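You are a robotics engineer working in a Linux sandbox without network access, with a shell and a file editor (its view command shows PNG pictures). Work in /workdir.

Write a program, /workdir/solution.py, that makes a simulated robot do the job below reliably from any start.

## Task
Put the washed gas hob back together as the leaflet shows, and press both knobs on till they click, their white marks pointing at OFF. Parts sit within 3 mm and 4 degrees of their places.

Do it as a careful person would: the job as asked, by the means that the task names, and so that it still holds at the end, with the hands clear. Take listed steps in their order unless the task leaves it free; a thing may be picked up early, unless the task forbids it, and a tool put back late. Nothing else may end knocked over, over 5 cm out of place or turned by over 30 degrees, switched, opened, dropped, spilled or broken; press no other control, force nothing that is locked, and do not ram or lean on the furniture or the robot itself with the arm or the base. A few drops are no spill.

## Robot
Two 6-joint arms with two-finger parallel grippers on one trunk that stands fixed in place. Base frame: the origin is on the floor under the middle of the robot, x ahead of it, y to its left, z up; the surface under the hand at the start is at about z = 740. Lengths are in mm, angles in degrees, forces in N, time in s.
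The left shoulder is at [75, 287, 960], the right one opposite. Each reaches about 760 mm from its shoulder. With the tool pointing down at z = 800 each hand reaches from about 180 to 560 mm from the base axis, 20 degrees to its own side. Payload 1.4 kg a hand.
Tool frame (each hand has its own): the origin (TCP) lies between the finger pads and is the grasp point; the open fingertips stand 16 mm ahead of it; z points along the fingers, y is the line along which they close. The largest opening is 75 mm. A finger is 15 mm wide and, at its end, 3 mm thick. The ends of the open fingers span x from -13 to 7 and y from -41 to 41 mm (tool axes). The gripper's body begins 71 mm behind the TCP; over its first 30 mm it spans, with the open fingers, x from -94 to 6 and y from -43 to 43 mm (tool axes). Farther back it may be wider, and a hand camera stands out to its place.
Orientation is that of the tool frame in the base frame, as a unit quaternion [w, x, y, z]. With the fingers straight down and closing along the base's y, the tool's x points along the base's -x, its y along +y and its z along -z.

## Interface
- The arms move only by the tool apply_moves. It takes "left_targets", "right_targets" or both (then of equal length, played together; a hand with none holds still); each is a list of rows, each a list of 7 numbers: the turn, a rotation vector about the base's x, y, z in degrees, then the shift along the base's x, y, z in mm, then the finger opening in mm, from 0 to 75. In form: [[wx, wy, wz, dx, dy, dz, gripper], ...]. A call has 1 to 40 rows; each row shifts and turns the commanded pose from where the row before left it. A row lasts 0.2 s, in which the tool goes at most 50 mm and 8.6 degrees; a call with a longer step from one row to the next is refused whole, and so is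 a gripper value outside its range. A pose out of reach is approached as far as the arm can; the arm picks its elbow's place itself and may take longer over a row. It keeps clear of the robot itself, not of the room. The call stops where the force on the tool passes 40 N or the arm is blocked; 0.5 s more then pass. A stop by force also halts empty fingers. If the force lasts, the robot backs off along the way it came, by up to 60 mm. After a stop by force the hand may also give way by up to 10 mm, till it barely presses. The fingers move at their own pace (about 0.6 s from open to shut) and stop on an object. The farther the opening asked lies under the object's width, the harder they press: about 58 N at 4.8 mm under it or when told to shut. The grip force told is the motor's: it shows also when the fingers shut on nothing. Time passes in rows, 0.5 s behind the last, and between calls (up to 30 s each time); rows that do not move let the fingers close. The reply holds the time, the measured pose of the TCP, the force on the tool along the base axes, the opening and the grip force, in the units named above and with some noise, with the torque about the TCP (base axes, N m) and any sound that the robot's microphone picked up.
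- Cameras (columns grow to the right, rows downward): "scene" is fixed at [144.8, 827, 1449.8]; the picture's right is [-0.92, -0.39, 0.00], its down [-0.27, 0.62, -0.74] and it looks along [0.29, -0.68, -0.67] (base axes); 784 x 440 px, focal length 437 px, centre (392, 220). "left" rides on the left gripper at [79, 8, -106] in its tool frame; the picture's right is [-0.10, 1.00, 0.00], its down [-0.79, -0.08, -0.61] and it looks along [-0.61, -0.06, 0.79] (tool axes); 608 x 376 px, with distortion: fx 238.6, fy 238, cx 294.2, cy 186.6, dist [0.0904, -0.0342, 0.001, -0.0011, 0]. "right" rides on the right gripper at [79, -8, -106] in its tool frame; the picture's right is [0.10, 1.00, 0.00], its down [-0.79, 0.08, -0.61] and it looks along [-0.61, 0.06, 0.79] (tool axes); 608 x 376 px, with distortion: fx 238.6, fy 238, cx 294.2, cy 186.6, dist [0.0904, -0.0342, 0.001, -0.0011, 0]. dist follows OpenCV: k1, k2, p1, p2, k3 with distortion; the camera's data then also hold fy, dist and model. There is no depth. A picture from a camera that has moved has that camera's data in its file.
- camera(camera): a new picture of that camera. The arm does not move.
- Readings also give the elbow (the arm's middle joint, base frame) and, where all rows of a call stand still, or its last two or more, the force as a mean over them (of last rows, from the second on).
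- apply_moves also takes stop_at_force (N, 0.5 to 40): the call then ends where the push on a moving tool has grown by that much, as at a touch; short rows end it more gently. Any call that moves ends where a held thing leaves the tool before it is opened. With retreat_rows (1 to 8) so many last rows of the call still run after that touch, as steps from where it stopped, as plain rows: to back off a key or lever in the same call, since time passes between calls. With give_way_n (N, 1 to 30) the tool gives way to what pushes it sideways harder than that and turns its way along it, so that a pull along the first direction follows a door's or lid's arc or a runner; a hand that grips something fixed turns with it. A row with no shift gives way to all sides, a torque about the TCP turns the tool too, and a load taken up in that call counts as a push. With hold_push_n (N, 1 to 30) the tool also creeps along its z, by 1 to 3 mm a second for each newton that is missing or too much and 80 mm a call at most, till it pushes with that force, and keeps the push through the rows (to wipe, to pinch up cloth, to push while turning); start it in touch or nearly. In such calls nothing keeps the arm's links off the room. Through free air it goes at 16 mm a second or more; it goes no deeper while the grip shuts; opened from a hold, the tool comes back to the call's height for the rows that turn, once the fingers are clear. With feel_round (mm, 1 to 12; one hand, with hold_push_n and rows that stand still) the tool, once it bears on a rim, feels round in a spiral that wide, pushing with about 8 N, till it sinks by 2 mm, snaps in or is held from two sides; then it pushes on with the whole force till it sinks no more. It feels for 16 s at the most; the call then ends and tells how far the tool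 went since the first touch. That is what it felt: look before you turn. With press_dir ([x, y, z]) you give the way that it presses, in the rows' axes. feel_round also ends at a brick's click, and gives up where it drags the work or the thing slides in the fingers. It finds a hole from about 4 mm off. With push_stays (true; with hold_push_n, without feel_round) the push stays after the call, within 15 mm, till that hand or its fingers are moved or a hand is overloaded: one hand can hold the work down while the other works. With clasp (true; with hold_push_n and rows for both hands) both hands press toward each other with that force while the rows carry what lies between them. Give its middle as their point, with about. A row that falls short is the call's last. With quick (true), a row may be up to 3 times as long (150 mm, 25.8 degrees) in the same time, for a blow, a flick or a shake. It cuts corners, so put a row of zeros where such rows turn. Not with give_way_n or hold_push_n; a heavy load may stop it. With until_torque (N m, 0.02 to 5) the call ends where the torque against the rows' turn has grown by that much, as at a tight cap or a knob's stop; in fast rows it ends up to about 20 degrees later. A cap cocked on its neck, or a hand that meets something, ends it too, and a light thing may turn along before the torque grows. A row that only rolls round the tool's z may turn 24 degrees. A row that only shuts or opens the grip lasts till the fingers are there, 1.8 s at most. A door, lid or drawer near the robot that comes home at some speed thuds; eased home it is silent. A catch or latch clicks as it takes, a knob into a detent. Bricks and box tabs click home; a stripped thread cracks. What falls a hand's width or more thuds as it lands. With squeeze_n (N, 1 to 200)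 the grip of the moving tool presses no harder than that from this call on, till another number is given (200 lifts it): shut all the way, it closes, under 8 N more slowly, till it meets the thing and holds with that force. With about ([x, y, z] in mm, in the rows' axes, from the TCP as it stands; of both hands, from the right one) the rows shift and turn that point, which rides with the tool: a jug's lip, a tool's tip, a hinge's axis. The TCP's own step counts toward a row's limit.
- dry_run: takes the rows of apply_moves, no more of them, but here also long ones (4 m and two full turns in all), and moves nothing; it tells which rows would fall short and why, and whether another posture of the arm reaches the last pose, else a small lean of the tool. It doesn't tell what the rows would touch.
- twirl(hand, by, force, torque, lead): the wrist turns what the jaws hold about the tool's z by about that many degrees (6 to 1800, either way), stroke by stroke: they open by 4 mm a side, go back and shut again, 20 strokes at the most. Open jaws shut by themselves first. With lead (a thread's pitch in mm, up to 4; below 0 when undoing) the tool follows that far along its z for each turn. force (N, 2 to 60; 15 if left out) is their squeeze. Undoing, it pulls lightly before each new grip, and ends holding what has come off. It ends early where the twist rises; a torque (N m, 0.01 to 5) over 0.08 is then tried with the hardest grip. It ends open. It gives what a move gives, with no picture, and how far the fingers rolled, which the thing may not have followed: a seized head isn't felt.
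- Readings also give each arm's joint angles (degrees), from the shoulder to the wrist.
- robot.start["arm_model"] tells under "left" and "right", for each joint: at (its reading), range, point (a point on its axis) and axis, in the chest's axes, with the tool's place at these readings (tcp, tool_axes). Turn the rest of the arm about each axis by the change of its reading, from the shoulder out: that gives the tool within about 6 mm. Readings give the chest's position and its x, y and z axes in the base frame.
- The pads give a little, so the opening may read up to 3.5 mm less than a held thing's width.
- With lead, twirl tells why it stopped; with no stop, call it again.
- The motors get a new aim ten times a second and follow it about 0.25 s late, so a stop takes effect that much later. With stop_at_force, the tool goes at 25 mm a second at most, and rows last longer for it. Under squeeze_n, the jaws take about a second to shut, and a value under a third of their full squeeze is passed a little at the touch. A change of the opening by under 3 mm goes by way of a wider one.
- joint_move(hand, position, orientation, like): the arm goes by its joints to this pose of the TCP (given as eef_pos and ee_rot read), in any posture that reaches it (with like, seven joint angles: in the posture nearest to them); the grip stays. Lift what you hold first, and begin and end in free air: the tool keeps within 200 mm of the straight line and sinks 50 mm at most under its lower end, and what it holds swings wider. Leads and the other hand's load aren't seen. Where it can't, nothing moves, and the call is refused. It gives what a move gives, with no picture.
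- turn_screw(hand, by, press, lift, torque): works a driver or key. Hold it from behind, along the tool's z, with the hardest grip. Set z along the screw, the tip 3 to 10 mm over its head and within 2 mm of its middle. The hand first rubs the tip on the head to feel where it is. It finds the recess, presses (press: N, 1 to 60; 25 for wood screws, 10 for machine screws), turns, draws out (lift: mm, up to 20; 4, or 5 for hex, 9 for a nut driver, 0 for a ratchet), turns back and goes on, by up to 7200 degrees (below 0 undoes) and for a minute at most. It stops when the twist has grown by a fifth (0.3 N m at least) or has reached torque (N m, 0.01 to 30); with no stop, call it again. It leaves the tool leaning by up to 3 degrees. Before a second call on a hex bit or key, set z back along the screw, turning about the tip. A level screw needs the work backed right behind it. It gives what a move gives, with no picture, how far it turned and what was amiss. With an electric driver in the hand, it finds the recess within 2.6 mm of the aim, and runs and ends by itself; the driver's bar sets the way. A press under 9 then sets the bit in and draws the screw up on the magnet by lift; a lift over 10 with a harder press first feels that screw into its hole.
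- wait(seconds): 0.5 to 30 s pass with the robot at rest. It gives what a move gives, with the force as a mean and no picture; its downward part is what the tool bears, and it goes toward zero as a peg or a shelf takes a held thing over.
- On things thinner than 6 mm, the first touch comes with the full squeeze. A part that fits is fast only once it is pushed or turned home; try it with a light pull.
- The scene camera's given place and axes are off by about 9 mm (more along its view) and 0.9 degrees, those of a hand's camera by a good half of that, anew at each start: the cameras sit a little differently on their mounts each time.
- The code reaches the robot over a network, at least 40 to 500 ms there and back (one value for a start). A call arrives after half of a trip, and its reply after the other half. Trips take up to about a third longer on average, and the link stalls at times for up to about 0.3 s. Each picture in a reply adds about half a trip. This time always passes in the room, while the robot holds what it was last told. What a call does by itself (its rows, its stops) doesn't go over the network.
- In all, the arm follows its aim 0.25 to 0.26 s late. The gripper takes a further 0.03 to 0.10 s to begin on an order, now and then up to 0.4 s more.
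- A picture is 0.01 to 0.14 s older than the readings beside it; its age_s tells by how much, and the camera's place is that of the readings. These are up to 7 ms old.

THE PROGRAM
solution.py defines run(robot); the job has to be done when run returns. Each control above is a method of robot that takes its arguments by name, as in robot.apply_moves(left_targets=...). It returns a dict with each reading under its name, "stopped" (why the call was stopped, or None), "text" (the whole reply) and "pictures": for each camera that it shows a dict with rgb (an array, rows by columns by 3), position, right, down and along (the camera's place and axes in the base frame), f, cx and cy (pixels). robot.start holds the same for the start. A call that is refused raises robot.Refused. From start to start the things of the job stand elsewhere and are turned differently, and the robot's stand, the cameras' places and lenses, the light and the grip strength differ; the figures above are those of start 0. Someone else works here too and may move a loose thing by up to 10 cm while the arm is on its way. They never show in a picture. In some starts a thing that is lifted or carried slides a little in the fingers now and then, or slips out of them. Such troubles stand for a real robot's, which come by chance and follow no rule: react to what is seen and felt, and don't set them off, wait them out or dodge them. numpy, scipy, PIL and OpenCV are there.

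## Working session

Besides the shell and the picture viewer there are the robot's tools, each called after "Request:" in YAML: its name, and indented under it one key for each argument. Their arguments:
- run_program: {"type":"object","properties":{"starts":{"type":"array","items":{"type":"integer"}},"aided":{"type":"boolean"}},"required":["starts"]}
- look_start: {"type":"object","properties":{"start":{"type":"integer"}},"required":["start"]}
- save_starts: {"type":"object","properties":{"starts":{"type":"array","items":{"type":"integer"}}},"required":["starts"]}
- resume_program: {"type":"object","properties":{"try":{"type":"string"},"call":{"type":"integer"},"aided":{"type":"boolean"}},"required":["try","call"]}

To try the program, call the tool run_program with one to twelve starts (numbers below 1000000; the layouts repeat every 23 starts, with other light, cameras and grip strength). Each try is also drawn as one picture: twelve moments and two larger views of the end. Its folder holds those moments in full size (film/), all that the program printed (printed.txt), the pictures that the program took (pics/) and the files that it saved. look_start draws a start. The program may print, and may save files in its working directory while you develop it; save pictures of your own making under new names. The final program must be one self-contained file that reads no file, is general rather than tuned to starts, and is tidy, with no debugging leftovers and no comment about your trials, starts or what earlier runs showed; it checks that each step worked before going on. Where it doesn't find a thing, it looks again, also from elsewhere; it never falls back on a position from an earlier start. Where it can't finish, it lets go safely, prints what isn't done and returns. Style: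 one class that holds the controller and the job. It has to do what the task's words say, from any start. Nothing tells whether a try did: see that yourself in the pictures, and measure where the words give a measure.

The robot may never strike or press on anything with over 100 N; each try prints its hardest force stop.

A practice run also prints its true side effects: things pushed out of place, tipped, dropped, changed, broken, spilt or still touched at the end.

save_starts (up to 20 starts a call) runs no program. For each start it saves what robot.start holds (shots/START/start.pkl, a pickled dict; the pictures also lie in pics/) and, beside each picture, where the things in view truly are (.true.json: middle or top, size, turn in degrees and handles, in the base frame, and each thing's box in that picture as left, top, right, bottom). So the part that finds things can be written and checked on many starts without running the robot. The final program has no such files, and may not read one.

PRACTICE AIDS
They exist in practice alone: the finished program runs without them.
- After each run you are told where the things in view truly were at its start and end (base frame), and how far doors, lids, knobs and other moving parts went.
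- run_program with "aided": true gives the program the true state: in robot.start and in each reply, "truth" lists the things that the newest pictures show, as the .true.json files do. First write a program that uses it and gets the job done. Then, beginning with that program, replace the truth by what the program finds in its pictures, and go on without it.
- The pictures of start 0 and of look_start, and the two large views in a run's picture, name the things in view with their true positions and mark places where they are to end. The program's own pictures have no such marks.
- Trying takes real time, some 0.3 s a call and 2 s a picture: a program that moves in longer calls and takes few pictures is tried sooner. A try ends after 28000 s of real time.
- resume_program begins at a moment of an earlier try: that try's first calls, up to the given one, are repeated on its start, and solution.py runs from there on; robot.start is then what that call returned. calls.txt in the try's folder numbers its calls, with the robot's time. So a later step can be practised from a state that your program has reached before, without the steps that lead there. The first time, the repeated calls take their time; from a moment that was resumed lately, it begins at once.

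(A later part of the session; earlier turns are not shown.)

View /tmp/z.png

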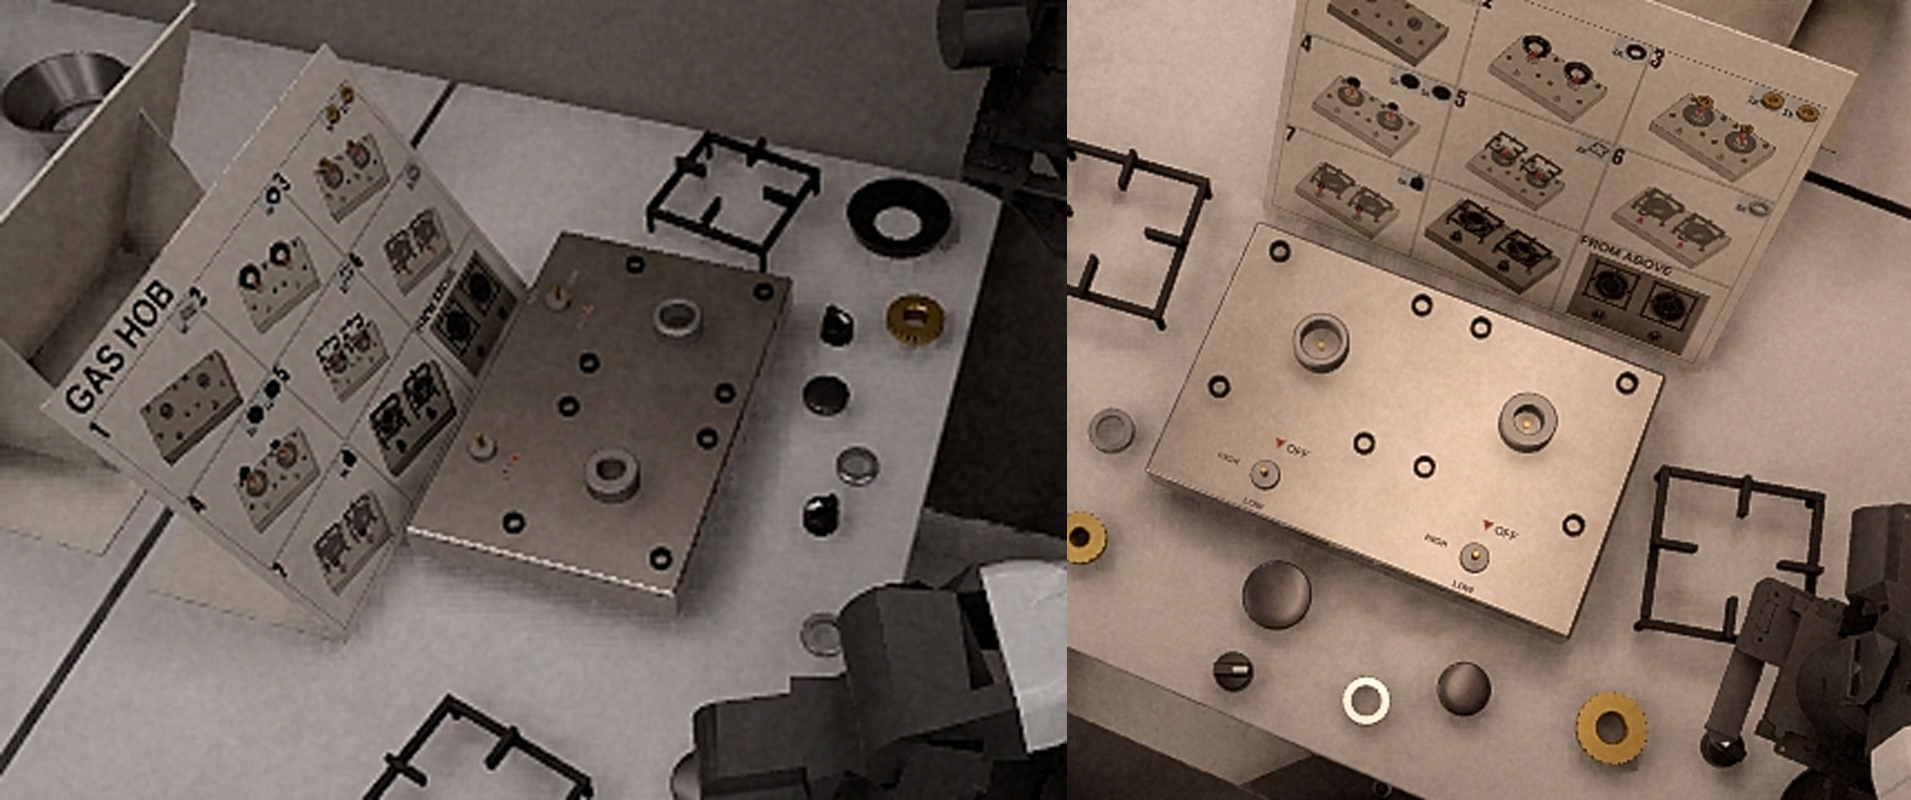

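```bash
mkdir -p /workdir/dev; cd /workdir
cat > solution.py <<'E'
import numpy as np, pickle, time, os, sys
from scipy.spatial.transform import Rotation as Rot
def q2R(q): return Rot.from_quat([q[1],q[2],q[3],q[0]]).as_matrix()
DOWN=np.diag([-1.,1,-1])
def ori(az,tilt): return Rot.from_euler('z',az,degrees=True).as_matrix()@Rot.from_euler('y',-tilt,degrees=True).as_matrix()@DOWN
class C:
    def __init__(s,robot):
        s.r=robot; s.last=robot.start; s.log=[]
        s.cmd={h:[np.array(s.last[h+'_eef_pos']),q2R(s.last[h+'_ee_rot'])] for h in('left','right')}
        s.g={'left':75,'right':75}
    def go(s,h,p,R,g=None,**k):
        p=np.array(p,float); p0,R0=s.cmd[h]
        if g is not None: s.g[h]=g
        w=Rot.from_matrix(R@R0.T).as_rotvec(degrees=True); d=p-p0
        n=int(max(np.linalg.norm(d)/35,np.linalg.norm(w)/7))+1
        rows=[[*(w/n),*(d/n),s.g[h]] for i in range(n)]+[[0]*6+[s.g[h]]]*2
        t=time.time()
        s.last=s.r.apply_moves(**{h+'_targets':[[float(x) for x in r] for r in rows]},**k)
        s.cmd[h]=[p,R]
        e=np.array(s.last[h+'_eef_pos'])-p; ew=Rot.from_matrix(q2R(s.last[h+'_ee_rot'])@R.T).as_rotvec(degrees=True)
        print(h,p,'err',e.round(1),ew.round(1),'F',s.last[h+'_ft_force'],s.last['stopped'],list(s.last['pictures']),'t',s.last['t'],round(time.time()-t,2))
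        s.log.append(s.last)
    def cam(s,h):
        t=time.time(); r=s.r.camera(camera=h); s.log.append(r); print('cam',round(time.time()-t,2),list(r['pictures']),r.get('t')); return r
def run(robot):
    print(os.getcwd(),os.listdir('.'),[a for a in dir(robot) if not a.startswith('_')])
    c=C(robot)
    c.go('right',[330,-330,1000],ori(0,0))
    print(c.last['text'])
    c.go('left',[400,140,1000],ori(-10,20)); r=c.cam('left'); print(r['text']); print(r.keys())
    c.go('left',[560,150,1060],ori(0,45)); c.cam('left')
    c.go('left',[560,0,1060],ori(0,45)); c.cam('left')
    c.go('left',[560,0,980],ori(0,40)); c.cam('left')
    c.go('left',[560,150,980],ori(0,40)); c.cam('left')
    c.go('left',[470,190,900],ori(0,10)); c.cam('left')
    c.go('left',[470,190,850],ori(0,10)); c.cam('left')
    c.go('left',[370,190,850],ori(0,10)); c.cam('left')
    c.go('left',[350,190,825],ori(0,0)); c.cam('left')
    c.cam('scene')
    c.go('left',[250,190,810],ori(0,0)); c.cam('left')
    c.go('left',[240,315,790],ori(0,0)); c.cam('left')
    c.go('left',[310,420,800],ori(0,0)); c.cam('left')
    c.go('left',[310,420,850],ori(0,0))
    c.go('left',[500,420,850],ori(0,10)); c.cam('left')
    c.go('left',[500,420,850],ori(0,10),g=0); c.cam('left')
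    c.go('left',[500,420,850],ori(0,10),g=30); c.cam('left')
    c.go('right',[400,-262,800],ori(0,0)); c.cam('right')
    c.go('right',[260,-213,800],ori(0,0)); c.cam('right')
    c.cam('scene')
    pickle.dump(c.log,open('log.pkl','wb'))
E
```

```text
(no output)
```

Request:
run_program:
  starts: [17]
  aided: true

```text
start 17: the program ran to its end; ended at 45 s after 38 calls; force stops 0; side effects: none; picture: runs/004_start17/film.png
truly, at the start (base frame, mm): gas hob middle [418.0, 102.0, 776.0], turned -84.0 degrees; drip ring middle [282.0, 421.0, 748.0], turned -98.0 degrees; large burner crown middle [227.0, -213.0, 749.0], turned -91.0 degrees; large burner cap middle [203.0, 219.0, 748.0], turned 8.0 degrees; pan support middle [479.0, 424.0, 765.0], turned 54.0 degrees; knob bezel middle [232.0, 148.0, 744.0], turned -90.0 degrees; drip ring middle [221.0, -347.0, 748.0], turned 159.0 degrees; small burner crown middle [212.0, 315.0, 749.0], turned 89.0 degrees; small burner cap middle [312.0, -217.0, 748.0], turned -81.0 degrees; pan support middle [545.0, -281.0, 765.0], turned 100.0 degrees; knob bezel middle [222.0, 90.0, 744.0], turned -1.0 degrees; hob knob middle [219.0, 18.0, 755.0], turned -73.0 degrees; hob knob middle [381.0, -262.0, 755.0], turned -137.0 degrees; leaflet middle [683.0, 48.0, 873.0], turned -92.0 degrees
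truly, at the end (base frame, mm): gas hob middle [418.0, 102.0, 776.0], turned -84.0 degrees; drip ring middle [282.0, 421.0, 748.0], turned -98.0 degrees; large burner crown middle [227.0, -213.0, 749.0], turned -91.0 degrees; pan support middle [479.0, 424.0, 765.0], turned 54.0 degrees; knob bezel middle [232.0, 148.0, 744.0], turned -90.0 degrees; drip ring middle [221.0, -347.0, 748.0], turned 159.0 degrees; small burner crown middle [212.0, 315.0, 749.0], turned 89.0 degrees; small burner cap middle [312.0, -217.0, 748.0], turned -81.0 degrees; pan support middle [545.0, -281.0, 765.0], turned 100.0 degrees; knob bezel middle [222.0, 90.0, 744.0], turned -1.0 degrees; hob knob middle [219.0, 18.0, 755.0], turned -73.0 degrees; hob knob middle [381.0, -262.0, 755.0], turned -137.0 degrees; potato middle [430.0, 840.0, 937.0], turned 90.0 degrees; leaflet middle [683.0, 48.0, 873.0], turned -92.0 degrees
lbow: [121.2, -305.0, 1221.1]
right joints allow a turn about the tool's z of: [130.0, -120.0]
chest position: [0.1, -0.1, 960.1]
chest axes: [[1.0, 0.0, 0.0], [0.0, 1.0, 0.0], [0.0, 0.0, 1.0]]
left [ 400.  140. 1000.] err [-0.7 -1.3 -3.7] [ 0.3  0.8 -0.1] F [1.7, -0.7, 0.2] None [] t 4.3 0.74
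cam 0.84 ['left'] None
taken
dict_keys(['stopped', 'text', 'taken', 'truth', 'pictures'])
left [ 560.  150. 1060.] err [-5.3 -3.2  2.7] [-0.1  0.1 -0.3] F [-1.5, 1.2, 0.1] None [] t 6.9 0.76
cam 1.01 ['left'] None
left [ 560.    0. 1060.] err [ 1.2 46.7  7.8] [-0.9 -1.3 -0.2] F [-3.5, 3.0, -1.3] None [] t 8.9 0.6
cam 0.69 ['left'] None
left [560.   0. 980.] err [ -4.2  47.2 -19.7] [ 2.3  2.4 -0.2] F [8.4, -5.6, 1.8] None [] t 11.1 0.65
cam 0.71 ['left'] None
left [560. 150. 980.] err [-1.  44.9 -6.9] [0.4 0.8 0.3] F [3.5, -1.7, 1.2] None [] t 13.8 0.82
cam 1.01 ['left'] None
left [470. 190. 900.] err [ 0.4 43.1  2.9] [ 0.2 -0.7  0.2] F [-1.7, -0.2, -1.0] None [] t 16.4 0.76
cam 0.7 ['left'] None
left [470. 190. 850.] err [ 0.2 43.3  7. ] [ 0.2 -0.7  0.4] F [0.5, -0.9, 2.8] None [] t 18.4 0.57
cam 0.69 ['left'] None
left [370. 190. 850.] err [-2.3 46.2 -3.2] [0.2 0.9 0.1] F [3.6, -0.2, -0.3] None [] t 20.6 0.65
cam 0.93 ['left'] None
left [350. 190. 825.] err [-1.6 46.6  0.9] [ 0.3 -0.5  0.1] F [-3.3, 0.2, -0.2] None [] t 22.6 0.58
cam 0.77 ['left'] None
cam 0.8 ['scene'] None
left [250. 190. 810.] err [ 1.5 47.8 -1. ] [0.6 0.7 0.1] F [3.0, -0.3, -0.8] None [] t 25.3 0.7
cam 0.76 ['left'] None
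left [240. 315. 790.] err [ 1.2 45.1  2.1] [ 0.6 -0.1  0.1] F [-0.7, -0.7, 1.4] None [] t 27.7 0.78
cam 0.87 ['left'] None
left [310. 420. 800.] err [-0.2 44.2  2.6] [ 0.8 -0.3  0.2] F [-2.5, -1.6, -0.2] None [] t 30.1 0.73
cam 0.98 ['left'] None
left [310. 420. 850.] err [-4.3 43.3 -4.7] [0.  1.  0.2] F [-0.3, -0.7, -2.1] None [] t 32.1 0.7
left [500. 420. 850.] err [-0.2 50.1  2. ] [ 0.7 -0.6  0.3] F [-5.0, -1.4, 0.0] None [] t 34.5 0.83
cam 0.75 ['left'] None
left [500. 420. 850.] err [ 0.1 49.2  2.5] [ 0.4 -0.6  0.2] F [-1.9, -0.9, -0.4] None [] t 36.7 0.68
cam 0.78 ['left'] None
left [500. 420. 850.] err [ 0.2 49.1  2.4] [ 0.4 -0.6  0.2] F [-2.0, -1.6, -0.5] None [] t 38.7 0.55
cam 0.72 ['left'] None
right [ 400. -262.  800.] err [-2.4 -2.   3.6] [ 0.1  0.2 -0.1] F [-2.3, -0.8, 0.2] None [] t 41.7 0.94
cam 0.85 ['right'] None
right [ 260. -213.  800.] err [ 0.8 -0.2 -0.7] [ 0.2  0.7 -0.1] F [2.4, 0.4, -0.6] None [] t 44.3 0.86
cam 0.75 ['right'] None
cam 0.8 ['scene'] None
```

```bash
cd /workdir; ls runs/004_start17 runs/004_start17/pics | head -80 | tr '\n' ' '; head -30 runs/004_start17/printed.txt | cut -c1-300; head -12 runs/004_start17/calls.txt | cut -c1-250
cat > dev/mont.py <<'E'
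import sys,cv2,numpy as np
def mont(files,out,cols=2,scale=1.0,rot=False,gamma=1.0):
    ims=[]
    for f in files:
        im=cv2.imread(f) if isinstance(f,str) else f
        if rot: im=im[::-1,::-1]
        im=cv2.resize(im,None,fx=scale,fy=scale,interpolation=cv2.INTER_CUBIC if scale>=1 else cv2.INTER_AREA)
        if gamma!=1: im=(255*(im/255.)**gamma).astype(np.uint8)
        if isinstance(f,str): cv2.putText(im,f.split('/')[-1][:-4],(3,14),0,0.5,(0,255,255),1)
        ims.append(im)
    h=max(i.shape[0] for i in ims);w=max(i.shape[1] for i in ims)
    ims=[np.pad(i,((0,h-i.shape[0]),(0,w-i.shape[1]),(0,0))) for i in ims]
    while len(ims)%cols: ims.append(ims[0]*0)
    cv2.imwrite(out,np.vstack([np.hstack(ims[r:r+cols]) for r in range(0,len(ims),cols)]))
if __name__=='__main__':
    mont(sys.argv[5:],sys.argv[1],int(sys.argv[2]),float(sys.argv[3]),gamma=float(sys.argv[4]),rot=True)
E
python3 dev/mont.py /tmp/a.png 3 1 0.8 $(ls runs/004_start17/pics/*left.png runs/004_start17/pics/*right.png)
```

```text
runs/004_start17: calls.txt film film.png log.pkl pics printed.txt solution.py  runs/004_start17/pics: 000_left.json 000_left.png 000_right.json 000_right.png 000_scene.json 000_scene.png 003_left.json 003_left.png 006_left.json 006_left.png 008_left.json 008_left.png 010_left.json 010_left.png 013_left.json 013_left.png 015_left.json 015_left.png 017_left.json 017_left.png 020_left.json 020_left.png 022_left.json 022_left.png 023_scene.json 023_scene.png 025_left.json 025_left.png 027_left.json 027_left.png 030_left.json 030_left.png 033_left.json 033_left.png 036_left.json 036_left.png 038_left.json 038_left.png 040_right.json 040_right.png 043_right.json 043_right.png 044_scene.json 044_scene.png /workdir/runs/004_start17 ['.link', 'solution.py', 'printed.txt',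 'pics'] ['Refused', 'start']
right [ 330. -330. 1000.] err [-5.4  2.5  0. ] [ 0.   0.7 -0.2] F [-2.6, 0.1, -1.9] None [] t 2.1 0.72
t: 2.1
left_eef_pos: [269.8, 42.0, 980.1]
left_ee_rot: [0.001, 0.002, 1.0, -0.008]
left_ft_force: [0.4, 0.0, -0.5]
left_mean force: [0.03, 0.03, 0.23]
left_ft_torque: [0.0, -0.01, 0.03]
left_gripper_width: 75.0
left_grip_force: 0.0
left_joint angles: [45.2, 19.3, 0.0, 81.9, 78.1, 89.5, 45.0]
left_elbow: [135.0, 223.9, 1209.1]
right_eef_pos: [324.6, -327.5, 1000.0]
right_ee_rot: [-0.006, 0.002, 1.0, 0.0]
right_ft_force: [-2.6, 0.1, -1.9]
right_mean force: [-2.72, 0.54, -1.65]
right_ft_torque: [0.0, 0.06, 0.0]
right_gripper_width: 75.0
right_grip_force: 0.0
right_joint angles: [-5.1, 9.0, 0.0, 90.5, 81.2, 90.1, -4.9]
right_elbow: [121.2, -305.0, 1221.1]
right joints allow a turn about the tool's z of: [130.0, -120.0]
chest position: [0.1, -0.1, 960.1]
chest axes: [[1.0, 0.0, 0.0], [0.0, 1.0, 0.0], [0.0, 0.0, 1.0]]
left [ 400.  140. 1000.] err [-0.7 -1.3 -3.7] [ 0.3  0.8 -0.1] F [1.7, -0.7, 0.2] None [] t 4.3 0.74
cam 0.84 ['left'] None
taken
dict_keys(['stopped', 'text', 'taken', 'truth', 'pictures'])
left [ 560.  150. 1060.] err [-5.3 -3.2  2.7] [-0.1  0.1 -0.3] F [-1.5, 1.2, 0.1] None [] t 6.9 0.76
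cam 1.01 ['left'] None
1 2.1 s apply_moves
2 4.3 s apply_moves
3 4.6 s camera
4 6.9 s apply_moves
5 7.2 s camera
6 8.9 s apply_moves
7 9.2 s camera
8 11.1 s apply_moves
9 11.4 s camera
10 13.8 s apply_moves
11 14.0 s camera
12 16.4 s apply_moves
```

View /tmp/a.png

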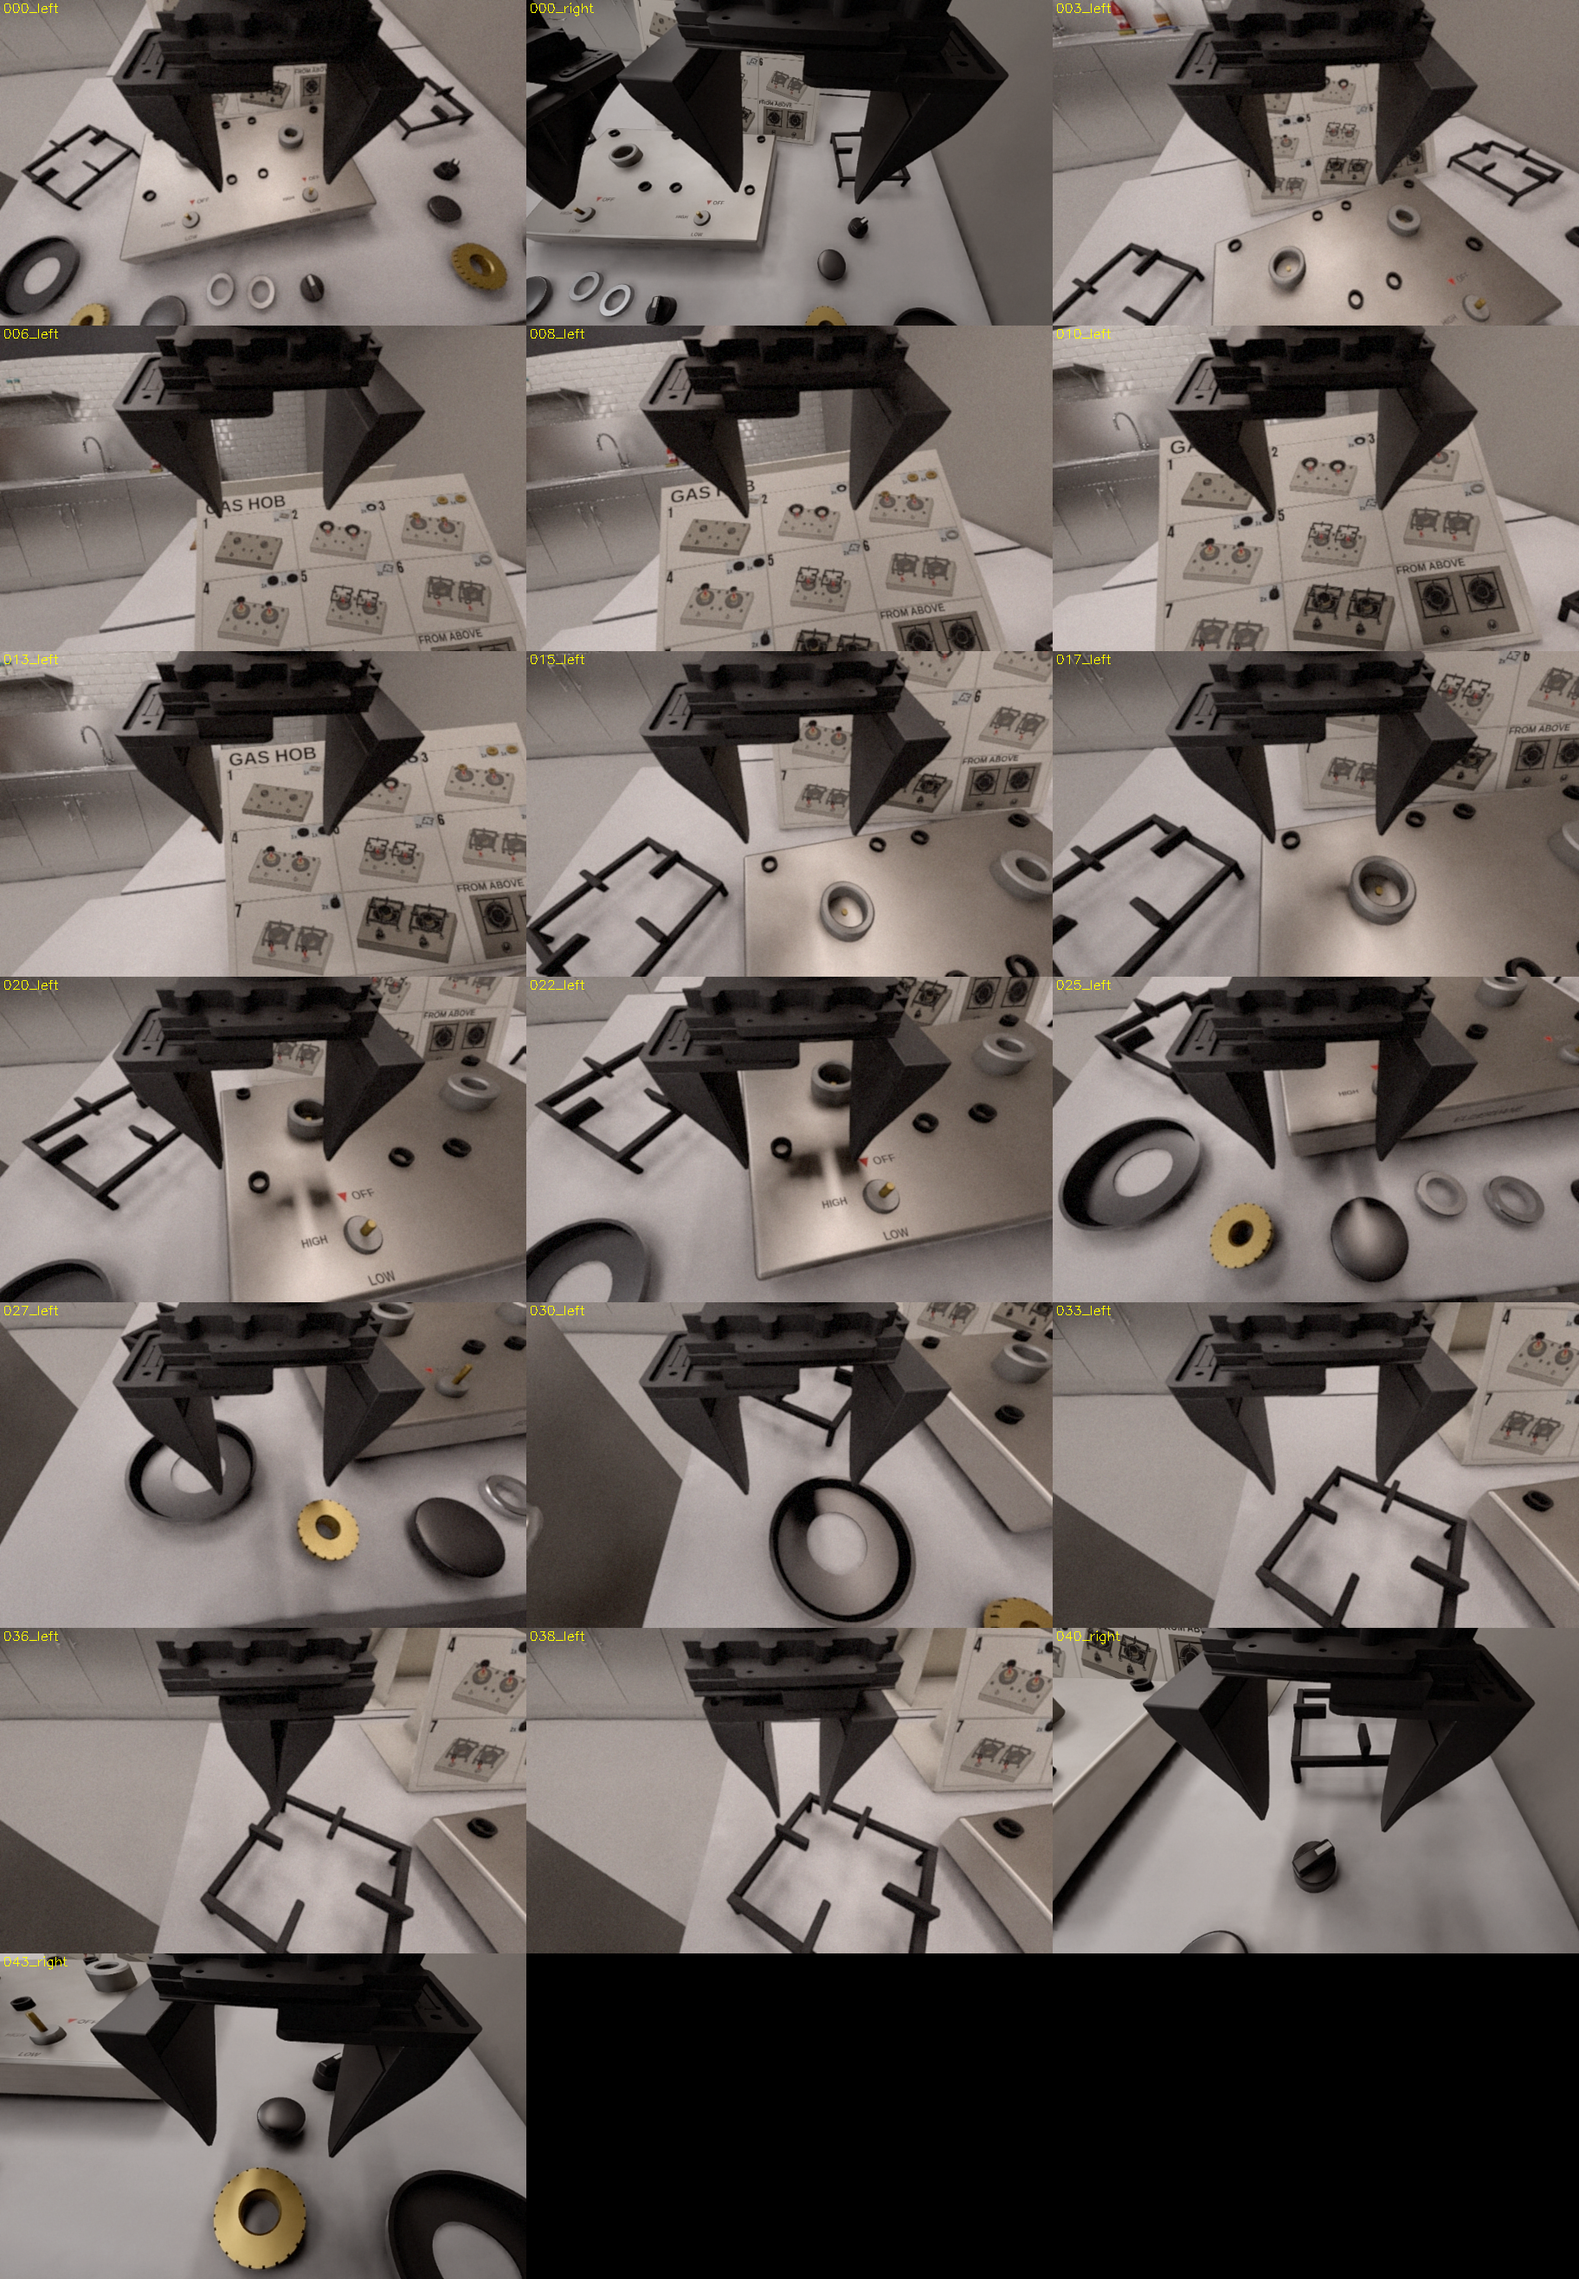

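```bash
cd /workdir; cat > dev/kin.py <<'E'
import numpy as np
from scipy.spatial.transform import Rotation as Rot
def q2R(q): return Rot.from_quat([q[1],q[2],q[3],q[0]]).as_matrix()
DOWN=np.diag([-1.,1,-1])
def ori(az,tilt): return Rot.from_euler('z',az,degrees=True).as_matrix()@Rot.from_euler('y',-tilt,degrees=True).as_matrix()@DOWN
def rod(v):
    import cv2
    return cv2.Rodrigues(np.asarray(v,float))[0]
class Arm:
    def __init__(s,m,chest):
        k=[0,1,3,4,5,6]
        s.at=np.radians(np.array(m['at'])[k]); s.lim=np.radians(np.array(m['range'])[k])
        s.pt=np.array(m['point'])[k]+chest; s.ax=np.array(m['axis'])[k]; s.ax/=np.linalg.norm(s.ax,axis=1)[:,None]
        s.p=np.array(m['tcp'])+chest; u,_,vt=np.linalg.svd(np.array(m['tool_axes']).T); s.R=u@vt
    def fk(s,q):
        R=np.eye(3);t=np.zeros(3);P=[];A=[]
        for i in range(6):
            P.append(R@s.pt[i]+t);A.append(R@s.ax[i])
            r=rod(s.ax[i]*(q[i]-s.at[i])); t=t+R@(s.pt[i]-r@s.pt[i]); R=R@r
        return R@s.p+t,R@s.R,np.array(P),np.array(A)
    def ik(s,p,R,q=None):
        q=s.at.copy() if q is None else q.copy()
        for it in range(60):
            p0,R0,P,A=s.fk(q)
            e=np.r_[p-p0,200*Rot.from_matrix(R@R0.T).as_rotvec()]
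            if np.linalg.norm(e)<.05: break
            J=np.vstack([np.cross(A,p0-P).T,200*A.T])
            dq=J.T@np.linalg.solve(J@J.T+np.eye(6)*25,e)
            q=np.clip(q+dq*min(1,.4/np.abs(dq).max()),s.lim[:,0],s.lim[:,1])
        return q,np.linalg.norm(e)
E
cat > /tmp/t.py <<'E'
import sys,pickle; sys.path.insert(0,'dev')
from kin import *
L=pickle.load(open('runs/004_start17/log.pkl','rb')); st=pickle.load(open('shots/17/start.pkl','rb'))
for h in('left','right'):
  a=Arm(st['arm_model'][h],np.array([0,0,960.]))
  for r in L:
    if 't' in r:
        q=np.radians(np.array(r[h+'_joint angles'])[[0,1,3,4,5,6]]);p,R,_,_=a.fk(q)
        if h=='left' or r['t']>41: print(h,np.degrees(q),(p-r[h+'_eef_pos']).round(1),Rot.from_matrix(R@q2R(r[h+'_ee_rot']).T).as_rotvec(degrees=True).round(1))
print(L[3]['text'][-600:]); print(L[5]['text'][:200],L[5]['text'][-600:]); print(L[5].keys())
E
python3 /tmp/t.py
python3 - <<'E'
s=open('/workdir/solution.py').read()
s=s[:s.index('def run')]+'''def run(robot):
    c=C(robot)
    c.go('right',[330,-330,1000],ori(0,0))
    c.go('left',[400,140,1000],ori(-10,20))
    for p,t in [((665,170,1010),20),((665,70,1010),20),((620,170,940),30),((620,60,940),30),((600,140,870),30),((600,40,880),30)]:
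        c.go('left',p,ori(-15,t+10)); c.cam('left')
    c.go('left',[400,240,900],ori(0,20))
    c.go('left',[400,240,1000],ori(0,0))
    c.go('left',[330,350,1000],ori(0,0))
    c.go('right',[330,-230,900],ori(0,0))
    c.go('right',[400,-200,860],ori(60,40)); c.cam('right')
    c.go('right',[340,-130,830],ori(45,45)); c.cam('right')
    c.go('right',[400,-10,850],ori(45,30)); c.cam('right')
    c.go('right',[390,20,840],ori(20,20)); c.cam('right')
    c.go('right',[490,20,860],ori(20,20)); c.cam('right')
    c.go('right',[400,-200,860],ori(0,20)); c.cam('right')
    c.go('right',[430,-270,810],ori(0,35)); c.cam('right')
    c.go('right',[460,-270,850],ori(0,35)); c.cam('right')
    c.go('right',[560,-270,850],ori(0,35)); c.cam('right')
    c.go('right',[330,-270,850],ori(0,0)); 
    c.go('right',[280,-200,790],ori(45,30)); c.cam('right')
    c.go('right',[330,-270,850],ori(0,0)); 
    c.go('right',[330,-350,800],ori(0,10)); c.cam('right')
    pickle.dump(c.log,open('log.pkl','wb'))
'''
open('/workdir/solution.py','w').write(s)
E
```

```text
left [45.2 19.3 81.9 78.1 89.5 45. ] [ 0.4  0.2 -0.1] [ 0.1 -0.   0. ]
left [26.1 15.1 83.4 63.1 95.4 15. ] [-0.1 -0.1 -0.1] [ 0.1  0.  -0.1]
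left [ 20.5  27.9  59.3  49.7 104.   14.7] [-0.2 -0.3 -0.5] [-0.  0. -0.]
left [ 31.3  50.1  20.   67.8 111.3  23.1] [ 0.5  0.1 -0.4] [ 0.   0.1 -0. ]
left [ 31.1  46.7  47.9  52.8 109.8  24.2] [-0.4 -0.1 -0.1] [ 0.   0.1 -0.1]
left [13.9 27.9 77.1 36.9 99.2 10.9] [ 0.   0.5 -0.4] [-0.   0.1  0.1]
left [ 9.1 33.2 78.3 58.  91.9  9.1] [-0.3 -0.3 -0.4] [-0.   0.  -0.1]
left [ 9.  35.5 85.3 48.7 91.9  9.1] [ 0.   0.2 -0.4] [-0.   0.  -0.1]
left [ 11.2  17.3 115.2  38.7  92.   11.2] [-0.4  0.1 -0.4] [0.  0.1 0. ]
left [ 10.9  23.3 113.1  43.2  90.4  11. ] [ 0.2  0.4 -0.2] [-0.  0. -0.]
left [ 15.    9.2 137.5  34.   90.3  15.1] [ 0.3 -0.2 -0.1] [-0.1 -0.1 -0. ]
left [-14.6   9.6 142.3  27.8  90.5 -14.5] [ 0.5  0.1 -0.2] [-0. -0. -0.]
left [-29.   25.7 115.9  37.7  90.5 -28.8] [-0.1  0.1 -0.1] [-0. -0. -0.]
left [-29.2  21.2 111.4  48.4  90.5 -29. ] [-0.4 -0.2 -0.3] [-0.1  0.1 -0. ]
left [-20.4  49.3  62.7  57.9  87.1 -19.9] [-0.3  0.3 -0.4] [0.1 0.1 0. ]
left [-20.3  49.4  62.3  58.3  86.8 -19.9] [ 0.  -0.4  0. ] [-0.   0.1  0. ]
left [-20.3  49.4  62.3  58.3  86.8 -19.9] [-0.1 -0.3  0.1] [-0.   0.1  0. ]
left [-20.3  49.5  62.2  58.3  86.8 -19.9] [ 0.1 -0.1 -0.2] [-0.   0.1  0. ]
left [-20.3  49.5  62.2  58.3  86.8 -19.9] [ 0.  -0.1 -0.2] [-0.   0.1  0. ]
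right [  5.3  34.6 101.1  44.4  89.9   5.4] [ 0.3 -0.2  0.1] [-0.  -0.1  0. ]
right [ 19.2  13.8 134.7  32.1  89.6  19.4] [ 0.1 -0.2 -0.2] [-0.   0.  -0.1]
 0.1
left_joint angles: [20.5, 27.9, 0.0, 59.3, 49.7, 104.0, 14.7]
left_elbow: [193.9, 250.1, 1193.1]
right_eef_pos: [324.9, -327.7, 1000.1]
right_ee_rot: [-0.005, 0.002, 1.0, 0.0]
right_ft_force: [-2.1, 0.0, -1.8]
right_mean force: [-2.14, 0.58, -1.43]
right_ft_torque: [-0.02, 0.07, -0.02]
right_gripper_width: 75.0
right_grip_force: 0.0
right_joint angles: [-5.1, 9.0, 0.0, 90.4, 81.2, 90.1, -4.9]
right_elbow: [121.2, -305.0, 1221.1]
left joints allow a turn about the tool's z of: [130.0, -100.0]
chest position: [0.1, -0.1, 960.1]
chest axes: [[1.0, 0.0, 0.0], [0.0, 1.0, 0.0], [0.0, 0.0, 1.0]]
t: 8.9
left_eef_pos: [561.2, 46.7, 1067.8]
left_ee_rot: [0.393, -0.001, 0.919, -0.008]
left_ft_force: [-3.5, 3.0, -1.3]
left_ft_torque: [-0.02, -0.06, -0.04]
left_gripper_width: 75.0
left_grip_force:   out of reach, approached as far as the arm can: row 4 (row 4: the arm can't take that pose from this posture; short by 15.0 mm and 0.0 degrees)
right_eef_pos: [324.9, -327.7, 1000.2]
right_ee_rot: [-0.005, 0.002, 1.0, 0.0]
right_ft_force: [-1.8, 0.3, -1.3]
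right_ft_torque: [-0.02, 0.0, -0.02]
right_gripper_width: 75.0
right_grip_force: 0.0
right_joint angles: [-5.1, 9.0, 0.0, 90.4, 81.2, 90.1, -4.9]
right_elbow: [121.2, -305.0, 1221.1]
left joints allow a turn about the tool's z of: [0.0, -90.0]
chest position: [0.1, -0.1, 960.1]
chest axes: [[1.0, 0.0, 0.0], [0.0, 1.0, 0.0], [0.0, 0.0, 1.0]]
dict_keys(['stopped', 'text', 't', 'left_eef_pos', 'left_ee_rot', 'left_ft_force', 'left_ft_torque', 'left_gripper_width', 'left_grip_force', 'left_joint angles', 'left_elbow', 'left hand out of reach, approached as far as the arm can', 'right_eef_pos', 'right_ee_rot', 'right_ft_force', 'right_ft_torque', 'right_gripper_width', 'right_grip_force', 'right_joint angles', 'right_elbow', "left joints allow a turn about the tool's z of", 'chest position', 'chest axes', 'truth', 'pictures'])
```

```bash
cd /workdir; cat > /tmp/t.py <<'E'
import sys,pickle; sys.path.insert(0,'dev')
from kin import *
st=pickle.load(open('shots/17/start.pkl','rb'))
a=Arm(st['arm_model']['left'],np.array([0,0,960.]))
q0=np.radians([0,40,70,60,90,0])
for z in (750,810,860):
  print('z',z,' rows: az; cols tilt',list(range(-30,61,10)))
  for az in (0,30,60,90,105,115,130,150):
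    out=[]
    for t in range(-30,61,10):
        best=0
        q=q0.copy(); q[5]=np.radians(min(az,100))
        lo,hi=350,780
        qq,e=a.ik(np.array([60+lo,300,z]),ori(az,t),q)
        for r in range(lo,hi,6):
            q2,e=a.ik(np.array([60+r,300,z]),ori(az,t),qq)
            if e<.3 and q2[2]>np.radians(20): best=r;qq=q2
            elif best: break
        out.append(best)
    print(az,out)
E
python3 /tmp/t.py
```

```text
z 750  rows: az; cols tilt [-30, -20, -10, 0, 10, 20, 30, 40, 50, 60]
0 [356, 404, 446, 488, 530, 572, 614, 656, 686, 716]
30 [374, 422, 458, 494, 530, 566, 602, 638, 668, 692]
60 [428, 458, 482, 506, 530, 554, 572, 590, 602, 620]
90 [506, 518, 524, 530, 530, 530, 524, 518, 506, 482]
105 [554, 554, 548, 542, 530, 518, 506, 0, 0, 0]
115 [584, 572, 560, 548, 530, 512, 0, 0, 0, 0]
130 [416, 374, 0, 0, 0, 0, 0, 0, 0, 0]
150 [0, 0, 0, 0, 0, 0, 0, 0, 0, 0]
z 810  rows: az; cols tilt [-30, -20, -10, 0, 10, 20, 30, 40, 50, 60]
0 [0, 386, 440, 482, 524, 566, 608, 650, 686, 716]
30 [356, 404, 446, 488, 524, 560, 596, 632, 668, 698]
60 [416, 452, 476, 500, 524, 542, 566, 584, 602, 620]
90 [506, 512, 518, 524, 524, 524, 518, 512, 500, 464]
105 [548, 548, 542, 536, 524, 512, 494, 0, 0, 0]
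115 [578, 572, 554, 542, 524, 500, 0, 0, 0, 0]
130 [416, 374, 0, 0, 0, 0, 0, 0, 0, 0]
150 [0, 0, 0, 0, 0, 0, 0, 0, 0, 0]
z 860  rows: az; cols tilt [-30, -20, -10, 0, 10, 20, 30, 40, 50, 60]
0 [0, 362, 416, 470, 512, 554, 596, 638, 680, 716]
30 [0, 380, 428, 476, 512, 548, 584, 626, 662, 692]
60 [392, 434, 464, 488, 512, 530, 554, 572, 590, 614]
90 [494, 506, 506, 512, 512, 512, 506, 494, 476, 0]
105 [542, 536, 530, 524, 506, 494, 470, 0, 0, 0]
115 [572, 560, 548, 530, 506, 0, 0, 0, 0, 0]
130 [416, 374, 0, 0, 0, 0, 0, 0, 0, 0]
150 [0, 0, 0, 0, 0, 0, 0, 0, 0, 0]
```

```bash
cd /workdir; python3 - <<'E'
import json,collections,pickle,numpy as np
S=collections.defaultdict(set)
for s in range(25):
    for c in ['scene','left','right']:
        for t in json.load(open(f'shots/{s}/pics/000_{c}.true.json'))['things']:
            S[t['name']].add((tuple(t['size']),tuple(t['foot_top_z']),tuple(sorted(set(t)-{'name','centre','size','yaw','tilt','foot_top_z','box'}))))
for k,v in S.items(): print(k,v)
import sys; sys.path.insert(0,'dev')
from kin import *
for s in range(0,25,4):
    d=pickle.load(open(f'shots/{s}/start.pkl','rb'))
    for h in('left','right'):
        p=d['pictures'][h]; R=q2R(d[h+'_ee_rot']); print(s,h,(R.T@(p['position']-d[h+'_eef_pos'])).round(1),(R.T@np.array([p['right'],p['down'],p['along']]).T).T.round(3).ravel(),p['f'],p['fy'],p['cx'],p['cy'],p['dist'][0])
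E
python3 - <<'E'
s=open('/workdir/solution.py').read()
s=s.replace("import numpy as np, pickle, time, os, sys","import numpy as np, pickle, time, os, sys\nsys.path.insert(0,'/workdir/dev')\nfrom kin import Arm")
s=s.replace("        s.g={'left':75","        s.arm={h:Arm(robot.start['arm_model'][h],np.array([0,0,960.])) for h in('left','right')}\n        s.g={'left':75")
s=s.replace("        if g is not None","        if s.arm[h].ik(p,R)[1]>.3: print('skip',p); return\n        if g is not None")
s=s.replace("[((665,170,1010),20),((665,70,1010),20),((620,170,940),30),((620,60,940),30),((600,140,870),30),((600,40,880),30)]","[((650,170,980),40),((650,110,980),42),((640,170,920),35),((640,90,920),40),((600,170,870),25),((600,60,880),30),((600,20,880),35)]")
open('/workdir/solution.py','w').write(s)
E
```

```text
gas hob {((380.0, 245.0, 73.0), (740.0, 813.0), ())}
drip ring {((112.0, 112.0, 16.0), (740.0, 756.0), ())}
large burner crown {((58.0, 58.0, 19.0), (740.0, 759.0), ())}
large burner cap {((59.0, 59.0, 16.0), (740.0, 757.0), ())}
pan support {((140.0, 140.0, 50.0), (740.0, 790.0), ())}
knob bezel {((40.0, 40.0, 9.0), (740.0, 749.0), ())}
small burner crown {((44.0, 44.0, 19.0), (740.0, 759.0), ())}
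small burner cap {((45.0, 45.0, 16.0), (740.0, 757.0), ())}
hob knob {((34.0, 32.0, 30.0), (740.0, 769.0), ())}
pot of basil {((128.0, 128.0, 200.0), (900.0, 1100.0), ())}
colander {((255.0, 201.0, 106.0), (900.0, 1006.0), ('handles',))}
potato {((91.0, 66.0, 53.0), (911.0, 964.0), ())}
leaflet {((420.0, 193.0, 265.0), (740.0, 1005.0), ())}
0 left [  79.3    7.9 -106.4] [-0.095  0.995 -0.001 -0.787 -0.076 -0.612 -0.609 -0.057  0.791] 238.6 238.0 294.2 186.6 0.0904
0 right [  79.2   -8.7 -106.9] [ 0.098  0.995 -0.002 -0.788  0.076 -0.611 -0.608  0.062  0.791] 238.6 238.0 294.2 186.6 0.0904
4 left [  79.1    8.1 -106.8] [-0.097  0.995  0.001 -0.788 -0.076 -0.612 -0.609 -0.061  0.791] 238.6 238.0 294.2 186.6 0.0904
4 right [  79.9   -8.7 -106.9] [ 0.098  0.995 -0.    -0.787  0.077 -0.612 -0.609  0.06   0.791] 238.6 238.0 294.2 186.6 0.0904
8 left [  79.8    7.8 -106. ] [-0.097  0.995 -0.    -0.786 -0.077 -0.613 -0.61  -0.059  0.79 ] 238.6 238.0 294.2 186.6 0.0904
8 right [  79.2   -7.1 -106.7] [ 0.099  0.995 -0.    -0.787  0.078 -0.612 -0.609  0.061  0.791] 238.6 238.0 294.2 186.6 0.0904
12 left [  79.9    7.9 -106.5] [-0.097  0.995 -0.003 -0.785 -0.078 -0.614 -0.611 -0.058  0.789] 238.6 238.0 294.2 186.6 0.0904
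12 right [  79.4   -8.6 -106.8] [ 0.098  0.995 -0.001 -0.786  0.077 -0.613 -0.61   0.061  0.79 ] 238.6 238.0 294.2 186.6 0.0904
16 left [  79.5    7.8 -106.5] [-0.1    0.995  0.001 -0.787 -0.078 -0.612 -0.608 -0.062  0.791] 238.6 238.0 294.2 186.6 0.0904
16 right [  79.8   -7.8 -106.6] [ 0.096  0.995 -0.    -0.787  0.076 -0.612 -0.609  0.059  0.791] 238.6 238.0 294.2 186.6 0.0904
20 left [  79.3    7.9 -106.6] [-0.098  0.995 -0.001 -0.787 -0.078 -0.612 -0.609 -0.059  0.791] 238.6 238.0 294.2 186.6 0.0904
20 right [  80.4   -7.6 -107.1] [ 0.099  0.995  0.001 -0.786  0.079 -0.613 -0.61   0.06   0.79 ] 238.6 238.0 294.2 186.6 0.0904
24 left [  79.3    7.8 -106.5] [-0.099  0.995  0.001 -0.786 -0.077 -0.613 -0.61  -0.061  0.79 ] 238.6 238.0 294.2 186.6 0.0904
24 right [  80.2   -8.  -107.1] [ 0.097  0.995  0.001 -0.787  0.078 -0.612 -0.61   0.059  0.791] 238.6 238.0 294.2 186.6 0.0904
```

Request:
run_program:
  starts: [17]
  aided: true

```text
start 17: the program ran to its end; ended at 63 s after 44 calls; force stops 0; side effects: none; picture: runs/005_start17/film.png
truly, at the start (base frame, mm): gas hob middle [418.0, 102.0, 776.0], turned -84.0 degrees; drip ring middle [282.0, 421.0, 748.0], turned -98.0 degrees; large burner crown middle [227.0, -213.0, 749.0], turned -91.0 degrees; large burner cap middle [203.0, 219.0, 748.0], turned 8.0 degrees; pan support middle [479.0, 424.0, 765.0], turned 54.0 degrees; knob bezel middle [232.0, 148.0, 744.0], turned -90.0 degrees; drip ring middle [221.0, -347.0, 748.0], turned 159.0 degrees; small burner crown middle [212.0, 315.0, 749.0], turned 89.0 degrees; small burner cap middle [312.0, -217.0, 748.0], turned -81.0 degrees; pan support middle [545.0, -281.0, 765.0], turned 100.0 degrees; knob bezel middle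 [222.0, 90.0, 744.0], turned -1.0 degrees; hob knob middle [219.0, 18.0, 755.0], turned -73.0 degrees; hob knob middle [381.0, -262.0, 755.0], turned -137.0 degrees; leaflet middle [683.0, 48.0, 873.0], turned -92.0 degrees
truly, at the end (base frame, mm): gas hob middle [418.0, 102.0, 776.0], turned -84.0 degrees; drip ring middle [282.0, 421.0, 748.0], turned -98.0 degrees; large burner crown middle [227.0, -213.0, 749.0], turned -91.0 degrees; pan support middle [479.0, 424.0, 765.0], turned 54.0 degrees; drip ring middle [271.0, -368.0, 748.0], turned 159.0 degrees; small burner crown middle [212.0, 315.0, 749.0], turned 89.0 degrees; small burner cap middle [312.0, -217.0, 748.0], turned -81.0 degrees; pan support middle [545.0, -281.0, 765.0], turned 100.0 degrees; knob bezel middle [222.0, 90.0, 744.0], turned -1.0 degrees; hob knob middle [219.0, 18.0, 755.0], turned -73.0 degrees; hob knob middle [381.0, -262.0, 755.0], turned -137.0 degrees

cam 0.74 ['left'] None
left [640.  90. 920.] err [-3.5  3.8  1.8] [ 0.3  0.7 -0.5] F [-4.3, 1.4, -0.5] None [] t 13.6 0.64
cam 1.13 ['left'] None
left [600. 170. 870.] err [ 4.2 -1.1 -0.3] [-0.1 -0.4  0.2] F [3.0, -0.3, -0.5] None [] t 15.8 0.63
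cam 0.79 ['left'] None
left [600.  60. 880.] err [0.5 0.7 5.5] [-0.2 -0.6 -0.1] F [-4.3, 2.0, -0.9] None [] t 18.3 0.73
cam 0.68 ['left'] None
left [600.  20. 880.] err [ 0.8 -0.2 11.1] [-0.4 -0.5 -0.1] F [0.9, 0.1, 1.7] None [] t 20.3 0.56
cam 0.85 ['left'] None
left [400. 240. 900.] err [ 3.6 -1.5 -1.9] [ 0.2 -0.4  0.2] F [2.7, -0.6, -0.2] None [] t 23.7 1.0
left [ 400.  240. 1000.] err [ 8.4 -2.1  0.4] [ 0.1 -2.9  0.2] F [-4.4, 0.0, -3.0] None [] t 25.5 0.57
left [ 330.  350. 1000.] err [ 1.2 -1.4 -1.5] [0.2 0.6 0.1] F [2.0, -0.7, 1.4] None [] t 27.5 0.84
right [ 330. -230.  900.] err [ 0.2 -0.7  6.3] [ 0.5 -0.5 -0.1] F [0.9, 0.0, 2.3] None [] t 29.7 0.7
right [ 400. -200.  860.] err [1.2 0.5 4.2] [-0.4 -0.3 -0.3] F [-1.3, 1.1, 0.0] None [] t 33.1 1.07
cam 0.99 ['right'] None
right [ 340. -130.  830.] err [ 1.3 -0.9  0.6] [0.1 0.6 0.4] F [1.7, 0.8, -0.3] None [] t 35.3 0.62
cam 0.76 ['right'] None
right [400. -10. 850.] err [-1.3 -2.5  5. ] [ 0.9 -0.3  0.3] F [-3.4, -3.1, 0.7] None [] t 37.8 0.69
cam 0.81 ['right'] None
right [390.  20. 840.] err [-0.3 -2.3  4.3] [ 0.5 -0.1  0.3] F [-3.3, -3.7, -0.7] None [] t 40.2 0.7
cam 1.18 ['right'] None
right [490.  20. 860.] err [-0.5  2.1  5.7] [ 0.1 -0.5 -0.2] F [-5.2, -4.2, -0.5] None [] t 42.5 0.69
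cam 0.69 ['right'] None
right [ 400. -200.  860.] err [ 0.2  1.5 -0.4] [-0.3  0.4 -0.1] F [2.3, 1.6, -0.5] None [] t 45.5 0.89
cam 0.91 ['right'] None
right [ 430. -270.  810.] err [3.7 2.4 6.6] [-0.  -1.  -0.3] F [0.3, 0.9, 0.6] None [] t 47.7 0.61
cam 0.77 ['right'] None
right [ 460. -270.  850.] err [-1.9  1.4 -2.1] [-0.  -0.2 -0.3] F [-1.7, -0.2, -1.0] None [] t 49.8 0.57
cam 0.68 ['right'] None
right [ 560. -270.  850.] err [-1.2  1.8  4.5] [-0.  -0.7 -0.3] F [-4.2, 0.6, 0.8] None [] t 52.0 0.6
cam 0.71 ['right'] None
right [ 330. -270.  850.] err [ 1.4 -1.6 -1. ] [-0.5  0.   0. ] F [0.4, -0.3, -0.7] None [] t 55.0 0.86
right [ 280. -200.  790.] err [ 0.8 -1.3  0.8] [-0.4  0.7 -0.8] F [1.8, 0.7, -1.5] None [] t 57.8 0.9
cam 0.8 ['right'] None
right [ 330. -270.  850.] err [-2.8  3.   1.6] [ 0.7 -0.2  0.3] F [-2.1, -0.1, 0.7] None [] t 61.0 0.97
right [ 330. -350.  800.] err [-0.8  0.3  1.8] [-0.3  0.2 -0.3] F [2.5, 0.1, 0.9] None [] t 62.7 0.7
cam 0.72 ['right'] None
```

```bash
cd /workdir; ls runs/005_start17/pics/*.png | xargs -n1 basename | tr '\n' ' '; python3 dev/mont.py /tmp/a.png 3 1 0.8 $(ls runs/005_start17/pics/*left.png runs/005_start17/pics/*right.png | grep -v 000_)
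```

```text
000_left.png 000_right.png 000_scene.png 005_left.png 007_left.png 009_left.png 012_left.png 014_left.png 016_left.png 019_left.png 027_right.png 029_right.png 031_right.png 034_right.png 036_right.png 039_right.png 041_right.png 043_right.png 046_right.png 050_right.png 053_right.png 
```

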